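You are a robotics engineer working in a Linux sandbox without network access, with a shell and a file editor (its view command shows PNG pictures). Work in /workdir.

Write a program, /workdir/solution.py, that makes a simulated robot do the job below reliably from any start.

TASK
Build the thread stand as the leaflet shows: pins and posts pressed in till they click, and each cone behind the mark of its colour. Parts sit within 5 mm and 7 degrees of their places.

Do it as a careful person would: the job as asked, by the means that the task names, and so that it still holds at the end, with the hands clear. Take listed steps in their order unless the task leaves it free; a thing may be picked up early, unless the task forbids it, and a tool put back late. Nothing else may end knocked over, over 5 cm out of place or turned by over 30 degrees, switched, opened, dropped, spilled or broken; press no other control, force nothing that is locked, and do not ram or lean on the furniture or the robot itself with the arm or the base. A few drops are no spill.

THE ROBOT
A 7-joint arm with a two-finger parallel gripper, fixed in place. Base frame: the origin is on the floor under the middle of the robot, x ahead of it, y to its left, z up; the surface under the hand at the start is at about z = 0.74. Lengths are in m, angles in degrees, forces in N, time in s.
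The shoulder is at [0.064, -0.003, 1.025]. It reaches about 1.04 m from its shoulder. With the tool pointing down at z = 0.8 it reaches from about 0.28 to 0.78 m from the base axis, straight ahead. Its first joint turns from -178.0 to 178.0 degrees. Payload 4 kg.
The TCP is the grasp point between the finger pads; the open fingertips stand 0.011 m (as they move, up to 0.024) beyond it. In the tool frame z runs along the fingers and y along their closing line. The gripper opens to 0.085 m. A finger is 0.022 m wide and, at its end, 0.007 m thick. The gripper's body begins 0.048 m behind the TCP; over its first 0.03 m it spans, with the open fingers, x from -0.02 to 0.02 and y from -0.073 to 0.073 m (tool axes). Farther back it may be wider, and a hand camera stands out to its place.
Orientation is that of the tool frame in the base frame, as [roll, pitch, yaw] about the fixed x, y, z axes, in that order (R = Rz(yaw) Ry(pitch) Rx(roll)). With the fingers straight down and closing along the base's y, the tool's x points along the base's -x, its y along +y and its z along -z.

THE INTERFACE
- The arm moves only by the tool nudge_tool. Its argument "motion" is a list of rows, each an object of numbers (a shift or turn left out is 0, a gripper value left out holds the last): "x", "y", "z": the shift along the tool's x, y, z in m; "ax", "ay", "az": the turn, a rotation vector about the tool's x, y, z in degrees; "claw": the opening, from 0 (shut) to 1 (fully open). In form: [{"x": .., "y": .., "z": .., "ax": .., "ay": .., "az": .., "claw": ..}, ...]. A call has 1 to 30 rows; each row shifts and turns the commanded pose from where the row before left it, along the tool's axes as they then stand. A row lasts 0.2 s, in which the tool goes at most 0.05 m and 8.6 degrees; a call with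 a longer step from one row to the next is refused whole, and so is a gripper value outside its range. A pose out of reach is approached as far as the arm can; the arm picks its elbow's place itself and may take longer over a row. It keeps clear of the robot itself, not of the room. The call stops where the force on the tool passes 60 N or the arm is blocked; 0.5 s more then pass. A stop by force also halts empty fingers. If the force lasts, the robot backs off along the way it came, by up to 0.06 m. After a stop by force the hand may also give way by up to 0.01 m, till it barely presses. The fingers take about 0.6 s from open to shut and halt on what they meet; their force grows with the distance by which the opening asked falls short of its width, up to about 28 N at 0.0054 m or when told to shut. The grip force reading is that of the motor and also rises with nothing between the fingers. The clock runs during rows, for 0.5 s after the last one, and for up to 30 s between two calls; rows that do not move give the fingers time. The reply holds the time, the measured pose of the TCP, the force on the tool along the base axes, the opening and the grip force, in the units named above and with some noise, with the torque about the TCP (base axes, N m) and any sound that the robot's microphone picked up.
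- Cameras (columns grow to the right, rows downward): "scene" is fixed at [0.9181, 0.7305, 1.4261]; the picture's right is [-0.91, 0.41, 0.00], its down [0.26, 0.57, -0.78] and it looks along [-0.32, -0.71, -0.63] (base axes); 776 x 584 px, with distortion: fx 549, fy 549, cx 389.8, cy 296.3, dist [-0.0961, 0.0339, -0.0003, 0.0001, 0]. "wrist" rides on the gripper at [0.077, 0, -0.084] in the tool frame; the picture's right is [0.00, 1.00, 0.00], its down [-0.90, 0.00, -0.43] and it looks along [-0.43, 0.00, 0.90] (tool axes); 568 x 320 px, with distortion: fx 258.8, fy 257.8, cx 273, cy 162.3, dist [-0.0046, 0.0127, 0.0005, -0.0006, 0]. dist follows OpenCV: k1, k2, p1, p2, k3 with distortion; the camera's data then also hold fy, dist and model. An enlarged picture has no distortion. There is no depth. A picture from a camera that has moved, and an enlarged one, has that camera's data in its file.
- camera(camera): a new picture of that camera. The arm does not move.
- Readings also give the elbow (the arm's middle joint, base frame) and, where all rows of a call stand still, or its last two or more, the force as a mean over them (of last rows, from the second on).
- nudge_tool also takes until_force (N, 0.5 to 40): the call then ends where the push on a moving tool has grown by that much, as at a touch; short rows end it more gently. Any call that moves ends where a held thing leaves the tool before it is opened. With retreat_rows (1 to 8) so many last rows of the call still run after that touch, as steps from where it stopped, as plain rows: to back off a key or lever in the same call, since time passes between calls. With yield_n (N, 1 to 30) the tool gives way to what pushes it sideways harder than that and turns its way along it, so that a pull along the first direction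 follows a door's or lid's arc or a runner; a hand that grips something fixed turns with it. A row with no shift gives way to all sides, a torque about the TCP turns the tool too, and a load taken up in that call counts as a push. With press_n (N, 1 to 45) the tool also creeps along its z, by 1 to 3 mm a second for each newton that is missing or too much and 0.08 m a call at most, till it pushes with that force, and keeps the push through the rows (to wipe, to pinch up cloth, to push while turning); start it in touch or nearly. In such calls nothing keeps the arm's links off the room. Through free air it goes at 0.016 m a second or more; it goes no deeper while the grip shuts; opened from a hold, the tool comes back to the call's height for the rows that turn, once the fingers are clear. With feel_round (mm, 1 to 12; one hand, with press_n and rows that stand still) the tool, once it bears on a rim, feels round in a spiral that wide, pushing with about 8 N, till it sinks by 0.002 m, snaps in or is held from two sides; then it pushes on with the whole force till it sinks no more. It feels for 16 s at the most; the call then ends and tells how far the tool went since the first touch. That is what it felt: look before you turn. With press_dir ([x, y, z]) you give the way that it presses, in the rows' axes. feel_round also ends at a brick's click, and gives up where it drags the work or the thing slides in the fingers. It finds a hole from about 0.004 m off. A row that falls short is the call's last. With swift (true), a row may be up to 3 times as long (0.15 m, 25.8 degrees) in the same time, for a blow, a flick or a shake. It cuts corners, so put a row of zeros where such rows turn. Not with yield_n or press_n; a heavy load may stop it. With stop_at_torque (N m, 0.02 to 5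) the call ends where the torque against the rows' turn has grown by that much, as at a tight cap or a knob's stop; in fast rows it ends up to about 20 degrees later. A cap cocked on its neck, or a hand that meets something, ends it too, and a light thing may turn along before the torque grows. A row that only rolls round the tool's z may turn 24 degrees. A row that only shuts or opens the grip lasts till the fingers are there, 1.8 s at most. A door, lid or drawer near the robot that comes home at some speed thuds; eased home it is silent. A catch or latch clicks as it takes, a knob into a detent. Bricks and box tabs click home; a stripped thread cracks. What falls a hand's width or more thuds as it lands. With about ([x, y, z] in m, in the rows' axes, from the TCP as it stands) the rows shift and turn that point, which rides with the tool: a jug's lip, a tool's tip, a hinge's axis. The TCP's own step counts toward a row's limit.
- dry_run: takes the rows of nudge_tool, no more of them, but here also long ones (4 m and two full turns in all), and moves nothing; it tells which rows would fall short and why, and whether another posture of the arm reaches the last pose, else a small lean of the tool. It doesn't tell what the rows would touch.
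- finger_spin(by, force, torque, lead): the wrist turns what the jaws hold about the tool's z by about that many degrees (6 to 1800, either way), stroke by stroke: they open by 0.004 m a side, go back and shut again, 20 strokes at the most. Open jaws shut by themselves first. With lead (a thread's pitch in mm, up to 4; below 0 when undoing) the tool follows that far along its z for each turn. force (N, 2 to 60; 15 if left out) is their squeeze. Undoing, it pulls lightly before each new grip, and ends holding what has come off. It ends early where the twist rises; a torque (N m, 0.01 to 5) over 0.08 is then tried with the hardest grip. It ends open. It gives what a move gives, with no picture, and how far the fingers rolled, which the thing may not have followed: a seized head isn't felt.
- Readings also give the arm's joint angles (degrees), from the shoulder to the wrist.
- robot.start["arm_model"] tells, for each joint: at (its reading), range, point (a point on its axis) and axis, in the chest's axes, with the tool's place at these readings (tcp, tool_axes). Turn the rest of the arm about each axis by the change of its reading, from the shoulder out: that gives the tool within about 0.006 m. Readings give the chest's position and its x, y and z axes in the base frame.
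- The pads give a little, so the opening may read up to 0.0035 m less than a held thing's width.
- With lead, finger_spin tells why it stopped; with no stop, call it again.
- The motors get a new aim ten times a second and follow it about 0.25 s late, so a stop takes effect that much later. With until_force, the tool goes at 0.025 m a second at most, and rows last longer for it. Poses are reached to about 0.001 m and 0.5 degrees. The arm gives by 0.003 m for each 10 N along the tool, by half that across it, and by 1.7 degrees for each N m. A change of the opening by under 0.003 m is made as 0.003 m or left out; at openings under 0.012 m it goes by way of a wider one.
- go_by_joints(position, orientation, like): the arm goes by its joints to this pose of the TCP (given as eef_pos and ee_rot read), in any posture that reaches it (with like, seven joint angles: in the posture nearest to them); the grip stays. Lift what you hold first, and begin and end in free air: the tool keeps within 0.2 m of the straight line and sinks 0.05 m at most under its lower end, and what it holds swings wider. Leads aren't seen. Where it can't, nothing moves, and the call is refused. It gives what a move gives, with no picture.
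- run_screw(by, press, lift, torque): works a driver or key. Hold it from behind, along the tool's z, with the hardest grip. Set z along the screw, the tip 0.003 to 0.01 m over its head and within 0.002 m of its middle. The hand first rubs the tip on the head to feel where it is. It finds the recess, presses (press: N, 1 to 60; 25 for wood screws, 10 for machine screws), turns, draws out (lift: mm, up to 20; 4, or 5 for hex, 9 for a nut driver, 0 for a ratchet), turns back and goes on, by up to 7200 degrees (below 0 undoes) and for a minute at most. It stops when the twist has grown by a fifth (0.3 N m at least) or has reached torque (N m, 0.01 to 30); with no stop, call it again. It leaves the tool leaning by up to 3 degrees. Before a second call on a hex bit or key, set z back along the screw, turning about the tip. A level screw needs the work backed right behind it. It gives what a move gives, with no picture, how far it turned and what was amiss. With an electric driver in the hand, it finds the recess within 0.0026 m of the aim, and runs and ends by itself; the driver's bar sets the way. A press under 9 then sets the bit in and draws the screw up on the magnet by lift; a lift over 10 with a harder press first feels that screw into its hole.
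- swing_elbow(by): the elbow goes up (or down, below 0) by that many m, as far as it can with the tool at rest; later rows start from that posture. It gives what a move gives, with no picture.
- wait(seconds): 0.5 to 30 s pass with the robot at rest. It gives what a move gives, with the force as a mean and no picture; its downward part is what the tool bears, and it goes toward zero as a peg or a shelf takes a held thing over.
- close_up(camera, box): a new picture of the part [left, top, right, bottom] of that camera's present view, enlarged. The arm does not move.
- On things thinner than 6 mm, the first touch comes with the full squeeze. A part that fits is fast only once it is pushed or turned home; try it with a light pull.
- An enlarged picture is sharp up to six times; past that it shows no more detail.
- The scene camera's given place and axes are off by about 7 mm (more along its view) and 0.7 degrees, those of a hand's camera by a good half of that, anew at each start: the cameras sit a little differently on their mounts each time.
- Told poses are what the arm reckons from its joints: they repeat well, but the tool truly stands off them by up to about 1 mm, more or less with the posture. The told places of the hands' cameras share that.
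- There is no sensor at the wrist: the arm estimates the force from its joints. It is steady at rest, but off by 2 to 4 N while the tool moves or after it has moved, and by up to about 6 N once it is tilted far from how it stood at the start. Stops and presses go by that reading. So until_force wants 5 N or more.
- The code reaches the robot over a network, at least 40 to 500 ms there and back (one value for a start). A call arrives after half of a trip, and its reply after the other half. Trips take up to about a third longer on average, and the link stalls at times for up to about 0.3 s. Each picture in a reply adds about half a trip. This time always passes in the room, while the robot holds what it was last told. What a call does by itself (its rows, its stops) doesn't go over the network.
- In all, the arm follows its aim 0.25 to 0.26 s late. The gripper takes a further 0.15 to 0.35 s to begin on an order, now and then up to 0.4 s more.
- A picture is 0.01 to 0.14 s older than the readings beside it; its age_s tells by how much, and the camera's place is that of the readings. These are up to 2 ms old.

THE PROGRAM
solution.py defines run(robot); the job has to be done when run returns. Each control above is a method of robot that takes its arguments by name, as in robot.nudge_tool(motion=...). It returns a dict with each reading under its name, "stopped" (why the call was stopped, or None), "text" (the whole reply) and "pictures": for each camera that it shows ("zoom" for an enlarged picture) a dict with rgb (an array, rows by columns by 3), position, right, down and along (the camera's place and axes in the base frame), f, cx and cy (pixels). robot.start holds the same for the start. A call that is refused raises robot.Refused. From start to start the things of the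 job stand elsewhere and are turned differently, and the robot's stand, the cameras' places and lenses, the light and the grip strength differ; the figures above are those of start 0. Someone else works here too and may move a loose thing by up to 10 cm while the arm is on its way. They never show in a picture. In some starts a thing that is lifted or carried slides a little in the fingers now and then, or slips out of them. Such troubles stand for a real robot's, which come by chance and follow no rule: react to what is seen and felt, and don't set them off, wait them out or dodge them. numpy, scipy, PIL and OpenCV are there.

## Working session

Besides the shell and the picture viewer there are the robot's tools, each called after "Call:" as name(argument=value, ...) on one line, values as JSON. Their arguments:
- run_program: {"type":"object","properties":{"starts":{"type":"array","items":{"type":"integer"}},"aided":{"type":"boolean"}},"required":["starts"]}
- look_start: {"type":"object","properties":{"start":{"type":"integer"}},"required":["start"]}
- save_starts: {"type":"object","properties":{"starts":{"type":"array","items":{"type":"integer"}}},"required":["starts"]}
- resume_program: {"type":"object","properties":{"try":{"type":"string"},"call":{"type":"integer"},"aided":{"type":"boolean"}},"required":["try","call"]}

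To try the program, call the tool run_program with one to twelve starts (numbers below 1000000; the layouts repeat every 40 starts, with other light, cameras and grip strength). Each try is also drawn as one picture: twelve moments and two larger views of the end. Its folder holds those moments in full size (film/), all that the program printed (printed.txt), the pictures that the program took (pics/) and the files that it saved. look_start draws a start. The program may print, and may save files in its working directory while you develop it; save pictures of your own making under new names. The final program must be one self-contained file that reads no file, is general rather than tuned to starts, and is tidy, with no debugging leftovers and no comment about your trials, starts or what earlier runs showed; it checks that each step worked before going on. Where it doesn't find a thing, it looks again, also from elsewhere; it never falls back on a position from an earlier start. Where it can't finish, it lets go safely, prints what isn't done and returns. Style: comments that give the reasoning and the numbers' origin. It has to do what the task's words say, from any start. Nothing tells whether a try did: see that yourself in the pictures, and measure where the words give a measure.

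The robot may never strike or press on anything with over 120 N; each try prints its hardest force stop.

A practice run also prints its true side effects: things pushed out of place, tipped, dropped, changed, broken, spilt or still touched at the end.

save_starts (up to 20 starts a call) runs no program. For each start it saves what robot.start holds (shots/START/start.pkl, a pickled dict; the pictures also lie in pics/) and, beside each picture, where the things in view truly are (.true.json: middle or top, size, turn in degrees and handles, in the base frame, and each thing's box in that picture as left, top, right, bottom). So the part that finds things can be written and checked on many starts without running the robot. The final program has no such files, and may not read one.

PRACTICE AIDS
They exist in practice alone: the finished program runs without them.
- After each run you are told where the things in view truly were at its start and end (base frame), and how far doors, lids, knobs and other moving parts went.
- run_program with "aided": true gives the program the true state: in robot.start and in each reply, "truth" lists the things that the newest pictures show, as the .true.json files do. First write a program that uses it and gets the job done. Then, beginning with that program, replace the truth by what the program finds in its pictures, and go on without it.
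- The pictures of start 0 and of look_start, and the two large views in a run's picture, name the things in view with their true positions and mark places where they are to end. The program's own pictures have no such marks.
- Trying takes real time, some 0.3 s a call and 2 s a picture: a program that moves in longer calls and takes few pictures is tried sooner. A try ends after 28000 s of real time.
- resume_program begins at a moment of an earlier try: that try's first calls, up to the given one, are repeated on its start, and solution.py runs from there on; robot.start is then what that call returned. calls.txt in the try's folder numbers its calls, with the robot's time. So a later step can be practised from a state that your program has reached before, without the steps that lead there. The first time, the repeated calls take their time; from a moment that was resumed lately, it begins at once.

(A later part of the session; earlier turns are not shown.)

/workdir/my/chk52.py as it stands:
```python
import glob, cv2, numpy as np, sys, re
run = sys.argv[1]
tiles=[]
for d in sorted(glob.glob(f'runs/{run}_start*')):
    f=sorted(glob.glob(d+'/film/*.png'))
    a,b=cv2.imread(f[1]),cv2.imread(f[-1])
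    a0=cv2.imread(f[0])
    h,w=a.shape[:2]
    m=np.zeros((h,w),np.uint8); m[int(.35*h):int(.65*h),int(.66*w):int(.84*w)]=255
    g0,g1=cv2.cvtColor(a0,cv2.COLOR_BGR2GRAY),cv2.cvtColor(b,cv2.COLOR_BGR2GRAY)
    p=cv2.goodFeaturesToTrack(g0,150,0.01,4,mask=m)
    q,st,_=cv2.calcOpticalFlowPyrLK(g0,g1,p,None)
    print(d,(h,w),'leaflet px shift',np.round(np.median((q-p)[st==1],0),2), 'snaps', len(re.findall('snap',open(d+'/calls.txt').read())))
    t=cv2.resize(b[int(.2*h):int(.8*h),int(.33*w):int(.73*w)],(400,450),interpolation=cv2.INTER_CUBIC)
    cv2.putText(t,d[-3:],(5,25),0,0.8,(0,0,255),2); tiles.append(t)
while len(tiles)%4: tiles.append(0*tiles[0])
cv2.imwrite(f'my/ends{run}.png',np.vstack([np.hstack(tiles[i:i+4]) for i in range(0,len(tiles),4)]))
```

Call:
run_program(starts=[272,273,274,275,276,277,278,279,280,281,282,283])

```text
start 272: the program ran to its end; ended at 641 s after 427 calls; force stops 0; side effects: none; picture: runs/055_start272/film.png
truly, at the start (base frame, m): thread stand base middle [0.75, -0.01, 0.751], turned 90.0 degrees; felted saucer middle [0.75, -0.225, 0.753], turned 90.0 degrees; cone holder middle [0.75, 0.247, 0.768], turned 90.0 degrees; red overlocker cone middle [0.66, 0.327, 0.803], turned 90.0 degrees; felted saucer middle [0.66, -0.225, 0.753], turned 90.0 degrees; cone holder middle [0.66, 0.247, 0.768], turned 90.0 degrees; yellow overlocker cone middle [0.57, 0.327, 0.803], turned 90.0 degrees; felted saucer middle [0.57, -0.225, 0.753], turned 90.0 degrees; cone holder middle [0.57, 0.247, 0.768], turned 90.0 degrees; blue overlocker cone middle [0.75, 0.327, 0.803], turned 90.0 degrees; thread guide middle [0.66, -0.365, 0.761], turned 180.0 degrees; spool pin middle [0.75, 0.187, 0.81], turned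 90.0 degrees; spool pin middle [0.66, 0.187, 0.81], turned 90.0 degrees; spool pin middle [0.57, 0.187, 0.81], turned 90.0 degrees; tall post middle [0.69, -0.305, 0.864], turned 90.0 degrees; tall post middle [0.59, -0.305, 0.864], turned 90.0 degrees
truly, at the end (base frame, m): thread stand base middle [0.687, -0.01, 0.751], turned 90.0 degrees; felted saucer middle [0.684, 0.069, 0.767], turned 105.0 degrees; red overlocker cone middle [0.682, -0.088, 0.828], turned 61.0 degrees; felted saucer middle [0.683, -0.009, 0.767], turned 105.0 degrees; cone holder middle [0.683, -0.009, 0.793], turned 64.0 degrees; yellow overlocker cone middle [0.683, -0.009, 0.828], turned 50.0 degrees; felted saucer middle [0.683, -0.088, 0.767], turned 139.0 degrees; blue overlocker cone middle [0.685, 0.068, 0.828], turned 40.0 degrees; thread guide middle [0.682, -0.009, 0.968], turned 90.0 degrees; spool pin middle [0.683, -0.009, 0.811], turned 75.0 degrees; spool pin middle [0.684, 0.069, 0.811], turned 75.0 degrees; spool pin middle [0.682, -0.087, 0.811], turned 75.0 degrees; tall post middle [0.682, -0.145, 0.865], turned 120.0 degrees; tall post middle [0.684, 0.125, 0.865], turned 120.0 degrees; thread stand leaflet middle [0.385, -0.01, 0.873], turned 90.0 degrees
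The thread stand is built.

start 273: the program ran to its end; ended at 761 s after 450 calls; force stops 0; side effects: none; picture: runs/055_start273/film.png
truly, at the start (base frame, m): thread stand base middle [0.75, -0.01, 0.751], turned 90.0 degrees; felted saucer middle [0.75, -0.225, 0.753], turned 90.0 degrees; cone holder middle [0.75, 0.247, 0.768], turned 90.0 degrees; red overlocker cone middle [0.66, 0.327, 0.803], turned 90.0 degrees; felted saucer middle [0.66, -0.225, 0.753], turned 90.0 degrees; cone holder middle [0.66, 0.247, 0.768], turned 90.0 degrees; yellow overlocker cone middle [0.57, 0.327, 0.803], turned 90.0 degrees; felted saucer middle [0.57, -0.225, 0.753], turned 90.0 degrees; cone holder middle [0.57, 0.247, 0.768], turned 90.0 degrees; blue overlocker cone middle [0.75, 0.327, 0.803], turned 90.0 degrees; thread guide middle [0.66, -0.365, 0.761], turned 180.0 degrees; spool pin middle [0.75, 0.187, 0.81], turned 90.0 degrees; spool pin middle [0.66, 0.187, 0.81], turned 90.0 degrees; spool pin middle [0.57, 0.187, 0.81], turned 90.0 degrees; tall post middle [0.69, -0.305, 0.864], turned 90.0 degrees; tall post middle [0.59, -0.305, 0.864], turned 90.0 degrees
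truly, at the end (base frame, m): thread stand base middle [0.689, -0.01, 0.751], turned 90.0 degrees; felted saucer middle [0.685, 0.068, 0.767], turned 105.0 degrees; red overlocker cone middle [0.685, -0.088, 0.828], turned 60.0 degrees; felted saucer middle [0.686, -0.01, 0.767], turned 105.0 degrees; cone holder middle [0.685, -0.01, 0.793], turned 52.0 degrees; yellow overlocker cone middle [0.685, -0.01, 0.828], turned 50.0 degrees; felted saucer middle [0.684, -0.089, 0.767], turned 135.0 degrees; blue overlocker cone middle [0.684, 0.067, 0.828], turned 50.0 degrees; thread guide middle [0.685, -0.011, 0.968], turned 90.0 degrees; spool pin middle [0.685, -0.01, 0.811], turned 75.0 degrees; spool pin middle [0.685, 0.067, 0.811], turned 74.0 degrees; spool pin middle [0.684, -0.088, 0.811], turned 75.0 degrees; tall post middle [0.685, -0.145, 0.865], turned 120.0 degrees; tall post middle [0.685, 0.125, 0.865], turned 120.0 degrees; thread stand leaflet middle [0.385, -0.01, 0.873], turned 90.0 degrees
holder: it is no longer where it was
guide: it slipped out of the fingers
The thread stand is built.

start 274: the program ran to its end; ended at 680 s after 445 calls; force stops 0; side effects: none; picture: runs/055_start274/film.png
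truly, at the start (base frame, m): thread stand base middle [0.75, -0.01, 0.751], turned 90.0 degrees; felted saucer middle [0.75, -0.225, 0.753], turned 90.0 degrees; cone holder middle [0.75, 0.247, 0.768], turned 90.0 degrees; red overlocker cone middle [0.66, 0.327, 0.803], turned 90.0 degrees; felted saucer middle [0.66, -0.225, 0.753], turned 90.0 degrees; cone holder middle [0.66, 0.247, 0.768], turned 90.0 degrees; yellow overlocker cone middle [0.57, 0.327, 0.803], turned 90.0 degrees; felted saucer middle [0.57, -0.225, 0.753], turned 90.0 degrees; cone holder middle [0.57, 0.247, 0.768], turned 90.0 degrees; blue overlocker cone middle [0.75, 0.327, 0.803], turned 90.0 degrees; thread guide middle [0.66, -0.365, 0.761], turned 180.0 degrees; spool pin middle [0.75, 0.187, 0.81], turned 90.0 degrees; spool pin middle [0.66, 0.187, 0.81], turned 90.0 degrees; spool pin middle [0.57, 0.187, 0.81], turned 90.0 degrees; tall post middle [0.69, -0.305, 0.864], turned 90.0 degrees; tall post middle [0.59, -0.305, 0.864], turned 90.0 degrees
truly, at the end (base frame, m): thread stand base middle [0.688, -0.01, 0.751], turned 90.0 degrees; felted saucer middle [0.685, 0.067, 0.767], turned 105.0 degrees; red overlocker cone middle [0.685, -0.089, 0.828], turned 60.0 degrees; felted saucer middle [0.685, -0.01, 0.767], turned 105.0 degrees; cone holder middle [0.684, -0.01, 0.793], turned 60.0 degrees; yellow overlocker cone middle [0.683, -0.01, 0.828], turned 51.0 degrees; felted saucer middle [0.685, -0.089, 0.767], turned 140.0 degrees; blue overlocker cone middle [0.686, 0.067, 0.828], turned 40.0 degrees; thread guide middle [0.684, -0.01, 0.968], turned 90.0 degrees; spool pin middle [0.684, -0.01, 0.811], turned 75.0 degrees; spool pin middle [0.685, 0.067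, 0.811], turned 75.0 degrees; spool pin middle [0.684, -0.089, 0.811], turned 75.0 degrees; tall post middle [0.684, -0.145, 0.865], turned 120.0 degrees; tall post middle [0.685, 0.125, 0.865], turned 120.0 degrees; thread stand leaflet middle [0.385, -0.01, 0.873], turned 90.0 degrees
saucer: it slipped out of the fingers
The thread stand is built.

start 275: the program ran to its end; ended at 697 s after 428 calls; force stops 0; side effects: none; picture: runs/055_start275/film.png
truly, at the start (base frame, m): thread stand base middle [0.75, -0.01, 0.751], turned 90.0 degrees; felted saucer middle [0.75, -0.225, 0.753], turned 90.0 degrees; cone holder middle [0.75, 0.247, 0.768], turned 90.0 degrees; red overlocker cone middle [0.66, 0.327, 0.803], turned 90.0 degrees; felted saucer middle [0.66, -0.225, 0.753], turned 90.0 degrees; cone holder middle [0.66, 0.247, 0.768], turned 90.0 degrees; yellow overlocker cone middle [0.57, 0.327, 0.803], turned 90.0 degrees; felted saucer middle [0.57, -0.225, 0.753], turned 90.0 degrees; cone holder middle [0.57, 0.247, 0.768], turned 90.0 degrees; blue overlocker cone middle [0.75, 0.327, 0.803], turned 90.0 degrees; thread guide middle [0.66, -0.365, 0.761], turned 180.0 degrees; spool pin middle [0.75, 0.187, 0.81], turned 90.0 degrees; spool pin middle [0.66, 0.187, 0.81], turned 90.0 degrees; spool pin middle [0.57, 0.187, 0.81], turned 90.0 degrees; tall post middle [0.69, -0.305, 0.864], turned 90.0 degrees; tall post middle [0.59, -0.305, 0.864], turned 90.0 degrees
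truly, at the end (base frame, m): thread stand base middle [0.69, -0.01, 0.751], turned 90.0 degrees; felted saucer middle [0.686, 0.068, 0.767], turned 105.0 degrees; red overlocker cone middle [0.685, -0.089, 0.828], turned 59.0 degrees; felted saucer middle [0.686, -0.011, 0.767], turned 105.0 degrees; cone holder middle [0.686, -0.011, 0.793], turned 61.0 degrees; yellow overlocker cone middle [0.686, -0.011, 0.828], turned 50.0 degrees; felted saucer middle [0.686, -0.088, 0.767], turned 140.0 degrees; blue overlocker cone middle [0.686, 0.068, 0.828], turned 50.0 degrees; thread guide middle [0.685, -0.01, 0.968], turned 90.0 degrees; spool pin middle [0.686, -0.011, 0.811], turned 76.0 degrees; spool pin middle [0.686, 0.068, 0.811], turned 75.0 degrees; spool pin middle [0.685, -0.089, 0.811], turned 75.0 degrees; tall post middle [0.685, -0.145, 0.865], turned 120.0 degrees; tall post middle [0.686, 0.125, 0.865], turned 120.0 degrees; thread stand leaflet middle [0.385, -0.01, 0.873], turned 90.0 degrees
The thread stand is built.

start 276: the program ran to its end; ended at 619 s after 430 calls; force stops 0; side effects: none; picture: runs/055_start276/film.png
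truly, at the start (base frame, m): thread stand base middle [0.75, -0.01, 0.751], turned 90.0 degrees; felted saucer middle [0.75, -0.225, 0.753], turned 90.0 degrees; cone holder middle [0.75, 0.247, 0.768], turned 90.0 degrees; red overlocker cone middle [0.66, 0.327, 0.803], turned 90.0 degrees; felted saucer middle [0.66, -0.225, 0.753], turned 90.0 degrees; cone holder middle [0.66, 0.247, 0.768], turned 90.0 degrees; yellow overlocker cone middle [0.57, 0.327, 0.803], turned 90.0 degrees; felted saucer middle [0.57, -0.225, 0.753], turned 90.0 degrees; cone holder middle [0.57, 0.247, 0.768], turned 90.0 degrees; blue overlocker cone middle [0.75, 0.327, 0.803], turned 90.0 degrees; thread guide middle [0.66, -0.365, 0.761], turned 180.0 degrees; spool pin middle [0.75, 0.187, 0.81], turned 90.0 degrees; spool pin middle [0.66, 0.187, 0.81], turned 90.0 degrees; spool pin middle [0.57, 0.187, 0.81], turned 90.0 degrees; tall post middle [0.69, -0.305, 0.864], turned 90.0 degrees; tall post middle [0.59, -0.305, 0.864], turned 90.0 degrees
truly, at the end (base frame, m): thread stand base middle [0.686, -0.01, 0.751], turned 90.0 degrees; felted saucer middle [0.681, 0.067, 0.767], turned 105.0 degrees; red overlocker cone middle [0.681, -0.089, 0.828], turned 60.0 degrees; felted saucer middle [0.681, -0.011, 0.767], turned 105.0 degrees; cone holder middle [0.681, -0.011, 0.793], turned 60.0 degrees; yellow overlocker cone middle [0.681, -0.011, 0.828], turned 50.0 degrees; felted saucer middle [0.682, -0.088, 0.767], turned 139.0 degrees; blue overlocker cone middle [0.681, 0.067, 0.828], turned 50.0 degrees; thread guide middle [0.682, -0.011, 0.968], turned 90.0 degrees; spool pin middle [0.682, -0.011, 0.811], turned 75.0 degrees; spool pin middle [0.682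, 0.067, 0.811], turned 75.0 degrees; spool pin middle [0.682, -0.089, 0.811], turned 75.0 degrees; tall post middle [0.682, -0.145, 0.865], turned 120.0 degrees; tall post middle [0.681, 0.125, 0.865], turned 120.0 degrees; thread stand leaflet middle [0.385, -0.01, 0.873], turned 90.0 degrees
The thread stand is built.

start 277: the program ran to its end; ended at 656 s after 429 calls; force stops 0; side effects: none; picture: runs/055_start277/film.png
truly, at the start (base frame, m): thread stand base middle [0.75, -0.01, 0.751], turned 90.0 degrees; felted saucer middle [0.75, -0.225, 0.753], turned 90.0 degrees; cone holder middle [0.75, 0.247, 0.768], turned 90.0 degrees; red overlocker cone middle [0.66, 0.327, 0.803], turned 90.0 degrees; felted saucer middle [0.66, -0.225, 0.753], turned 90.0 degrees; cone holder middle [0.66, 0.247, 0.768], turned 90.0 degrees; yellow overlocker cone middle [0.57, 0.327, 0.803], turned 90.0 degrees; felted saucer middle [0.57, -0.225, 0.753], turned 90.0 degrees; cone holder middle [0.57, 0.247, 0.768], turned 90.0 degrees; blue overlocker cone middle [0.75, 0.327, 0.803], turned 90.0 degrees; thread guide middle [0.66, -0.365, 0.761], turned 180.0 degrees; spool pin middle [0.75, 0.187, 0.81], turned 90.0 degrees; spool pin middle [0.66, 0.187, 0.81], turned 90.0 degrees; spool pin middle [0.57, 0.187, 0.81], turned 90.0 degrees; tall post middle [0.69, -0.305, 0.864], turned 90.0 degrees; tall post middle [0.59, -0.305, 0.864], turned 90.0 degrees
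truly, at the end (base frame, m): thread stand base middle [0.685, -0.01, 0.751], turned 90.0 degrees; felted saucer middle [0.682, 0.068, 0.767], turned 105.0 degrees; red overlocker cone middle [0.681, -0.09, 0.828], turned 60.0 degrees; felted saucer middle [0.682, -0.01, 0.767], turned 105.0 degrees; cone holder middle [0.681, -0.011, 0.793], turned 61.0 degrees; yellow overlocker cone middle [0.68, -0.011, 0.828], turned 50.0 degrees; felted saucer middle [0.682, -0.089, 0.767], turned 140.0 degrees; blue overlocker cone middle [0.681, 0.067, 0.828], turned 40.0 degrees; thread guide middle [0.681, -0.011, 0.968], turned 90.0 degrees; spool pin middle [0.681, -0.011, 0.811], turned 75.0 degrees; spool pin middle [0.681, 0.068, 0.811], turned 75.0 degrees; spool pin middle [0.681, -0.089, 0.811], turned 76.0 degrees; tall post middle [0.681, -0.145, 0.865], turned 120.0 degrees; tall post middle [0.681, 0.125, 0.865], turned 120.0 degrees; thread stand leaflet middle [0.385, -0.01, 0.873], turned 90.0 degrees
The thread stand is built.

start 278: the program ran to its end; ended at 614 s after 429 calls; force stops 0; side effects: none; picture: runs/055_start278/film.png
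truly, at the start (base frame, m): thread stand base middle [0.75, -0.01, 0.751], turned 90.0 degrees; felted saucer middle [0.75, -0.225, 0.753], turned 90.0 degrees; cone holder middle [0.75, 0.247, 0.768], turned 90.0 degrees; red overlocker cone middle [0.66, 0.327, 0.803], turned 90.0 degrees; felted saucer middle [0.66, -0.225, 0.753], turned 90.0 degrees; cone holder middle [0.66, 0.247, 0.768], turned 90.0 degrees; yellow overlocker cone middle [0.57, 0.327, 0.803], turned 90.0 degrees; felted saucer middle [0.57, -0.225, 0.753], turned 90.0 degrees; cone holder middle [0.57, 0.247, 0.768], turned 90.0 degrees; blue overlocker cone middle [0.75, 0.327, 0.803], turned 90.0 degrees; thread guide middle [0.66, -0.365, 0.761], turned 180.0 degrees; spool pin middle [0.75, 0.187, 0.81], turned 90.0 degrees; spool pin middle [0.66, 0.187, 0.81], turned 90.0 degrees; spool pin middle [0.57, 0.187, 0.81], turned 90.0 degrees; tall post middle [0.69, -0.305, 0.864], turned 90.0 degrees; tall post middle [0.59, -0.305, 0.864], turned 90.0 degrees
truly, at the end (base frame, m): thread stand base middle [0.686, -0.01, 0.751], turned 90.0 degrees; felted saucer middle [0.682, 0.068, 0.767], turned 105.0 degrees; red overlocker cone middle [0.681, -0.089, 0.828], turned 60.0 degrees; felted saucer middle [0.682, -0.01, 0.767], turned 105.0 degrees; cone holder middle [0.682, -0.01, 0.793], turned 57.0 degrees; yellow overlocker cone middle [0.682, -0.01, 0.828], turned 50.0 degrees; felted saucer middle [0.681, -0.088, 0.767], turned 140.0 degrees; blue overlocker cone middle [0.681, 0.069, 0.828], turned 40.0 degrees; thread guide middle [0.682, -0.01, 0.968], turned 90.0 degrees; spool pin middle [0.682, -0.01, 0.811], turned 75.0 degrees; spool pin middle [0.681, 0.068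, 0.811], turned 75.0 degrees; spool pin middle [0.682, -0.089, 0.811], turned 74.0 degrees; tall post middle [0.682, -0.145, 0.865], turned 120.0 degrees; tall post middle [0.682, 0.125, 0.865], turned 120.0 degrees; thread stand leaflet middle [0.385, -0.01, 0.873], turned 90.0 degrees
The thread stand is built.

start 279: the program ran to its end; ended at 670 s after 443 calls; force stops 0; side effects: none; picture: runs/055_start279/film.png
truly, at the start (base frame, m): thread stand base middle [0.75, -0.01, 0.751], turned 90.0 degrees; felted saucer middle [0.75, -0.225, 0.753], turned 90.0 degrees; cone holder middle [0.75, 0.247, 0.768], turned 90.0 degrees; red overlocker cone middle [0.66, 0.327, 0.803], turned 90.0 degrees; felted saucer middle [0.66, -0.225, 0.753], turned 90.0 degrees; cone holder middle [0.66, 0.247, 0.768], turned 90.0 degrees; yellow overlocker cone middle [0.57, 0.327, 0.803], turned 90.0 degrees; felted saucer middle [0.57, -0.225, 0.753], turned 90.0 degrees; cone holder middle [0.57, 0.247, 0.768], turned 90.0 degrees; blue overlocker cone middle [0.75, 0.327, 0.803], turned 90.0 degrees; thread guide middle [0.66, -0.365, 0.761], turned 180.0 degrees; spool pin middle [0.75, 0.187, 0.81], turned 90.0 degrees; spool pin middle [0.66, 0.187, 0.81], turned 90.0 degrees; spool pin middle [0.57, 0.187, 0.81], turned 90.0 degrees; tall post middle [0.69, -0.305, 0.864], turned 90.0 degrees; tall post middle [0.59, -0.305, 0.864], turned 90.0 degrees
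truly, at the end (base frame, m): thread stand base middle [0.688, -0.01, 0.751], turned 90.0 degrees; felted saucer middle [0.684, 0.068, 0.767], turned 168.0 degrees; red overlocker cone middle [0.684, -0.089, 0.828], turned 60.0 degrees; felted saucer middle [0.685, -0.01, 0.767], turned 105.0 degrees; cone holder middle [0.683, -0.009, 0.793], turned 61.0 degrees; yellow overlocker cone middle [0.683, -0.009, 0.828], turned 50.0 degrees; felted saucer middle [0.685, -0.088, 0.767], turned 140.0 degrees; blue overlocker cone middle [0.684, 0.067, 0.828], turned 50.0 degrees; thread guide middle [0.684, -0.01, 0.968], turned 90.0 degrees; spool pin middle [0.684, -0.01, 0.812], turned 75.0 degrees; spool pin middle [0.684, 0.068, 0.811], turned 77.0 degrees; spool pin middle [0.684, -0.088, 0.811], turned 75.0 degrees; tall post middle [0.684, -0.145, 0.865], turned 120.0 degrees; tall post middle [0.684, 0.125, 0.865], turned 120.0 degrees; thread stand leaflet middle [0.385, -0.01, 0.873], turned 90.0 degrees
saucer: the fingers did not close on it
The thread stand is built.

start 280: the program ran to its end; ended at 765 s after 504 calls; force stops 0; side effects: none; picture: runs/055_start280/film.png
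truly, at the start (base frame, m): thread stand base middle [0.75, -0.01, 0.751], turned 90.0 degrees; felted saucer middle [0.75, -0.225, 0.753], turned 90.0 degrees; cone holder middle [0.75, 0.247, 0.768], turned 90.0 degrees; red overlocker cone middle [0.66, 0.327, 0.803], turned 90.0 degrees; felted saucer middle [0.66, -0.225, 0.753], turned 90.0 degrees; cone holder middle [0.66, 0.247, 0.768], turned 90.0 degrees; yellow overlocker cone middle [0.57, 0.327, 0.803], turned 90.0 degrees; felted saucer middle [0.57, -0.225, 0.753], turned 90.0 degrees; cone holder middle [0.57, 0.247, 0.768], turned 90.0 degrees; blue overlocker cone middle [0.75, 0.327, 0.803], turned 90.0 degrees; thread guide middle [0.66, -0.365, 0.761], turned 180.0 degrees; spool pin middle [0.75, 0.187, 0.81], turned 90.0 degrees; spool pin middle [0.66, 0.187, 0.81], turned 90.0 degrees; spool pin middle [0.57, 0.187, 0.81], turned 90.0 degrees; tall post middle [0.69, -0.305, 0.864], turned 90.0 degrees; tall post middle [0.59, -0.305, 0.864], turned 90.0 degrees
truly, at the end (base frame, m): thread stand base middle [0.688, -0.01, 0.751], turned 90.0 degrees; felted saucer middle [0.685, 0.069, 0.767], turned 105.0 degrees; red overlocker cone middle [0.683, -0.089, 0.828], turned 61.0 degrees; felted saucer middle [0.684, -0.01, 0.767], turned 105.0 degrees; cone holder middle [0.684, -0.01, 0.793], turned 61.0 degrees; yellow overlocker cone middle [0.684, -0.01, 0.828], turned 50.0 degrees; felted saucer middle [0.685, -0.088, 0.767], turned 140.0 degrees; blue overlocker cone middle [0.685, 0.067, 0.828], turned 40.0 degrees; thread guide middle [0.684, -0.009, 0.968], turned 90.0 degrees; spool pin middle [0.684, -0.01, 0.811], turned 75.0 degrees; spool pin middle [0.685, 0.068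, 0.811], turned 75.0 degrees; spool pin middle [0.684, -0.088, 0.811], turned 75.0 degrees; tall post middle [0.684, -0.145, 0.865], turned 115.0 degrees; tall post middle [0.684, 0.125, 0.865], turned 120.0 degrees; thread stand leaflet middle [0.389, 0.02, 0.873], turned 90.0 degrees
saucer: it slipped out of the fingers
holder: it is no longer where it was
The thread stand is built.

start 281: the program ran to its end; ended at 668 s after 428 calls; force stops 0; side effects: none; picture: runs/055_start281/film.png
truly, at the start (base frame, m): thread stand base middle [0.75, -0.01, 0.751], turned 90.0 degrees; felted saucer middle [0.75, -0.225, 0.753], turned 90.0 degrees; cone holder middle [0.75, 0.247, 0.768], turned 90.0 degrees; red overlocker cone middle [0.66, 0.327, 0.803], turned 90.0 degrees; felted saucer middle [0.66, -0.225, 0.753], turned 90.0 degrees; cone holder middle [0.66, 0.247, 0.768], turned 90.0 degrees; yellow overlocker cone middle [0.57, 0.327, 0.803], turned 90.0 degrees; felted saucer middle [0.57, -0.225, 0.753], turned 90.0 degrees; cone holder middle [0.57, 0.247, 0.768], turned 90.0 degrees; blue overlocker cone middle [0.75, 0.327, 0.803], turned 90.0 degrees; thread guide middle [0.66, -0.365, 0.761], turned 180.0 degrees; spool pin middle [0.75, 0.187, 0.81], turned 90.0 degrees; spool pin middle [0.66, 0.187, 0.81], turned 90.0 degrees; spool pin middle [0.57, 0.187, 0.81], turned 90.0 degrees; tall post middle [0.69, -0.305, 0.864], turned 90.0 degrees; tall post middle [0.59, -0.305, 0.864], turned 90.0 degrees
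truly, at the end (base frame, m): thread stand base middle [0.689, -0.01, 0.751], turned 90.0 degrees; felted saucer middle [0.687, 0.068, 0.767], turned 105.0 degrees; red overlocker cone middle [0.685, -0.089, 0.828], turned 60.0 degrees; felted saucer middle [0.685, -0.01, 0.767], turned 105.0 degrees; cone holder middle [0.686, -0.011, 0.793], turned 60.0 degrees; yellow overlocker cone middle [0.686, -0.011, 0.828], turned 49.0 degrees; felted saucer middle [0.686, -0.088, 0.767], turned 139.0 degrees; blue overlocker cone middle [0.686, 0.068, 0.828], turned 40.0 degrees; thread guide middle [0.686, -0.01, 0.968], turned 90.0 degrees; spool pin middle [0.685, -0.01, 0.811], turned 75.0 degrees; spool pin middle [0.686, 0.068, 0.811], turned 75.0 degrees; spool pin middle [0.685, -0.089, 0.811], turned 75.0 degrees; tall post middle [0.685, -0.145, 0.865], turned 120.0 degrees; tall post middle [0.686, 0.125, 0.865], turned 120.0 degrees; thread stand leaflet middle [0.388, -0.046, 0.873], turned 88.0 degrees
The thread stand is built.

start 282: the program ran to its end; ended at 645 s after 433 calls; force stops 0; side effects: none; picture: runs/055_start282/film.png
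truly, at the start (base frame, m): thread stand base middle [0.75, -0.01, 0.751], turned 90.0 degrees; felted saucer middle [0.75, -0.225, 0.753], turned 90.0 degrees; cone holder middle [0.75, 0.247, 0.768], turned 90.0 degrees; red overlocker cone middle [0.66, 0.327, 0.803], turned 90.0 degrees; felted saucer middle [0.66, -0.225, 0.753], turned 90.0 degrees; cone holder middle [0.66, 0.247, 0.768], turned 90.0 degrees; yellow overlocker cone middle [0.57, 0.327, 0.803], turned 90.0 degrees; felted saucer middle [0.57, -0.225, 0.753], turned 90.0 degrees; cone holder middle [0.57, 0.247, 0.768], turned 90.0 degrees; blue overlocker cone middle [0.75, 0.327, 0.803], turned 90.0 degrees; thread guide middle [0.66, -0.365, 0.761], turned 180.0 degrees; spool pin middle [0.75, 0.187, 0.81], turned 90.0 degrees; spool pin middle [0.66, 0.187, 0.81], turned 90.0 degrees; spool pin middle [0.57, 0.187, 0.81], turned 90.0 degrees; tall post middle [0.69, -0.305, 0.864], turned 90.0 degrees; tall post middle [0.59, -0.305, 0.864], turned 90.0 degrees
truly, at the end (base frame, m): thread stand base middle [0.684, -0.01, 0.751], turned 90.0 degrees; felted saucer middle [0.681, 0.068, 0.767], turned 105.0 degrees; red overlocker cone middle [0.679, -0.089, 0.828], turned 60.0 degrees; felted saucer middle [0.681, -0.01, 0.767], turned 104.0 degrees; cone holder middle [0.681, -0.011, 0.793], turned 61.0 degrees; yellow overlocker cone middle [0.681, -0.011, 0.828], turned 50.0 degrees; felted saucer middle [0.681, -0.088, 0.767], turned 139.0 degrees; blue overlocker cone middle [0.681, 0.067, 0.828], turned 40.0 degrees; thread guide middle [0.679, -0.01, 0.968], turned 90.0 degrees; spool pin middle [0.681, -0.011, 0.811], turned 75.0 degrees; spool pin middle [0.681, 0.068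, 0.811], turned 75.0 degrees; spool pin middle [0.68, -0.088, 0.811], turned 75.0 degrees; tall post middle [0.68, -0.145, 0.865], turned 119.0 degrees; tall post middle [0.68, 0.125, 0.865], turned 120.0 degrees; thread stand leaflet middle [0.394, 0.035, 0.873], turned 91.0 degrees
The thread stand is built.

start 283: the program ran to its end; ended at 616 s after 428 calls; force stops 0; side effects: none; picture: runs/055_start283/film.png
truly, at the start (base frame, m): thread stand base middle [0.75, -0.01, 0.751], turned 90.0 degrees; felted saucer middle [0.75, -0.225, 0.753], turned 90.0 degrees; cone holder middle [0.75, 0.247, 0.768], turned 90.0 degrees; red overlocker cone middle [0.66, 0.327, 0.803], turned 90.0 degrees; felted saucer middle [0.66, -0.225, 0.753], turned 90.0 degrees; cone holder middle [0.66, 0.247, 0.768], turned 90.0 degrees; yellow overlocker cone middle [0.57, 0.327, 0.803], turned 90.0 degrees; felted saucer middle [0.57, -0.225, 0.753], turned 90.0 degrees; cone holder middle [0.57, 0.247, 0.768], turned 90.0 degrees; blue overlocker cone middle [0.75, 0.327, 0.803], turned 90.0 degrees; thread guide middle [0.66, -0.365, 0.761], turned 180.0 degrees; spool pin middle [0.75, 0.187, 0.81], turned 90.0 degrees; spool pin middle [0.66, 0.187, 0.81], turned 90.0 degrees; spool pin middle [0.57, 0.187, 0.81], turned 90.0 degrees; tall post middle [0.69, -0.305, 0.864], turned 90.0 degrees; tall post middle [0.59, -0.305, 0.864], turned 90.0 degrees
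truly, at the end (base frame, m): thread stand base middle [0.689, -0.01, 0.751], turned 90.0 degrees; felted saucer middle [0.685, 0.068, 0.767], turned 106.0 degrees; red overlocker cone middle [0.684, -0.089, 0.828], turned 61.0 degrees; felted saucer middle [0.685, -0.01, 0.767], turned 105.0 degrees; cone holder middle [0.686, -0.011, 0.793], turned 62.0 degrees; yellow overlocker cone middle [0.686, -0.011, 0.828], turned 46.0 degrees; felted saucer middle [0.686, -0.089, 0.767], turned 132.0 degrees; blue overlocker cone middle [0.685, 0.069, 0.828], turned 40.0 degrees; thread guide middle [0.685, -0.011, 0.968], turned 90.0 degrees; spool pin middle [0.685, 0.068, 0.811], turned 75.0 degrees; spool pin middle [0.685, -0.011, 0.811], turned 75.0 degrees; spool pin middle [0.685, -0.089, 0.812], turned 75.0 degrees; tall post middle [0.685, -0.145, 0.865], turned 120.0 degrees; tall post middle [0.685, 0.125, 0.865], turned 120.0 degrees; thread stand leaflet middle [0.388, -0.091, 0.873], turned 90.0 degrees
The thread stand is built.
```

```bash
cd /workdir; python my/chk52.py 055 | cut -c14-60; cmp solution.py runs/055_start283/solution.py && cmp solution.py my/final.py && echo same; python -c "
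import cv2; i=cv2.imread('my/ends055.png'); cv2.imwrite('my/ends055s.png',cv2.resize(i,None,fx=.75,fy=.75,interpolation=cv2.INTER_AREA))"
```

```text
t272 (400, 640) leaflet px shift [-0. -0.] snap
t273 (400, 640) leaflet px shift [ 0. -0.] snap
t274 (400, 640) leaflet px shift [-0.01 -0.02] 
t275 (400, 640) leaflet px shift [0. 0.] snaps 
t276 (400, 640) leaflet px shift [0.02 0.02] sn
t277 (400, 640) leaflet px shift [0. 0.] snaps 
t278 (400, 640) leaflet px shift [-0.  0.] snap
t279 (400, 640) leaflet px shift [0. 0.] snaps 
t280 (400, 640) leaflet px shift [0. 0.] snaps 
t281 (400, 640) leaflet px shift [-0.   -0.02] 
t282 (400, 640) leaflet px shift [0.03 0.04] sn
t283 (400, 640) leaflet px shift [0.08 0.13] sn
same
```

View /workdir/my/ends055s.png

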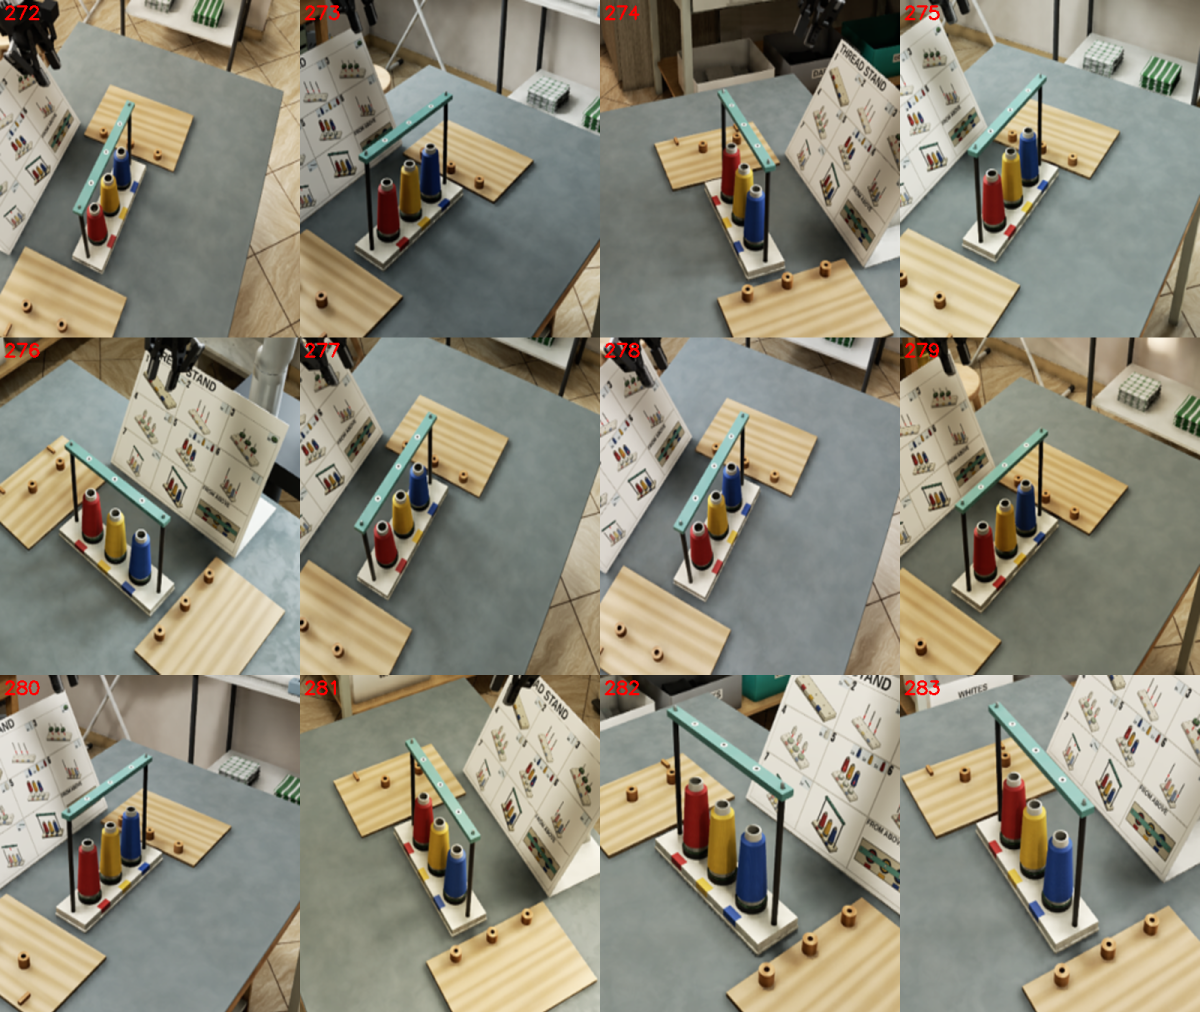

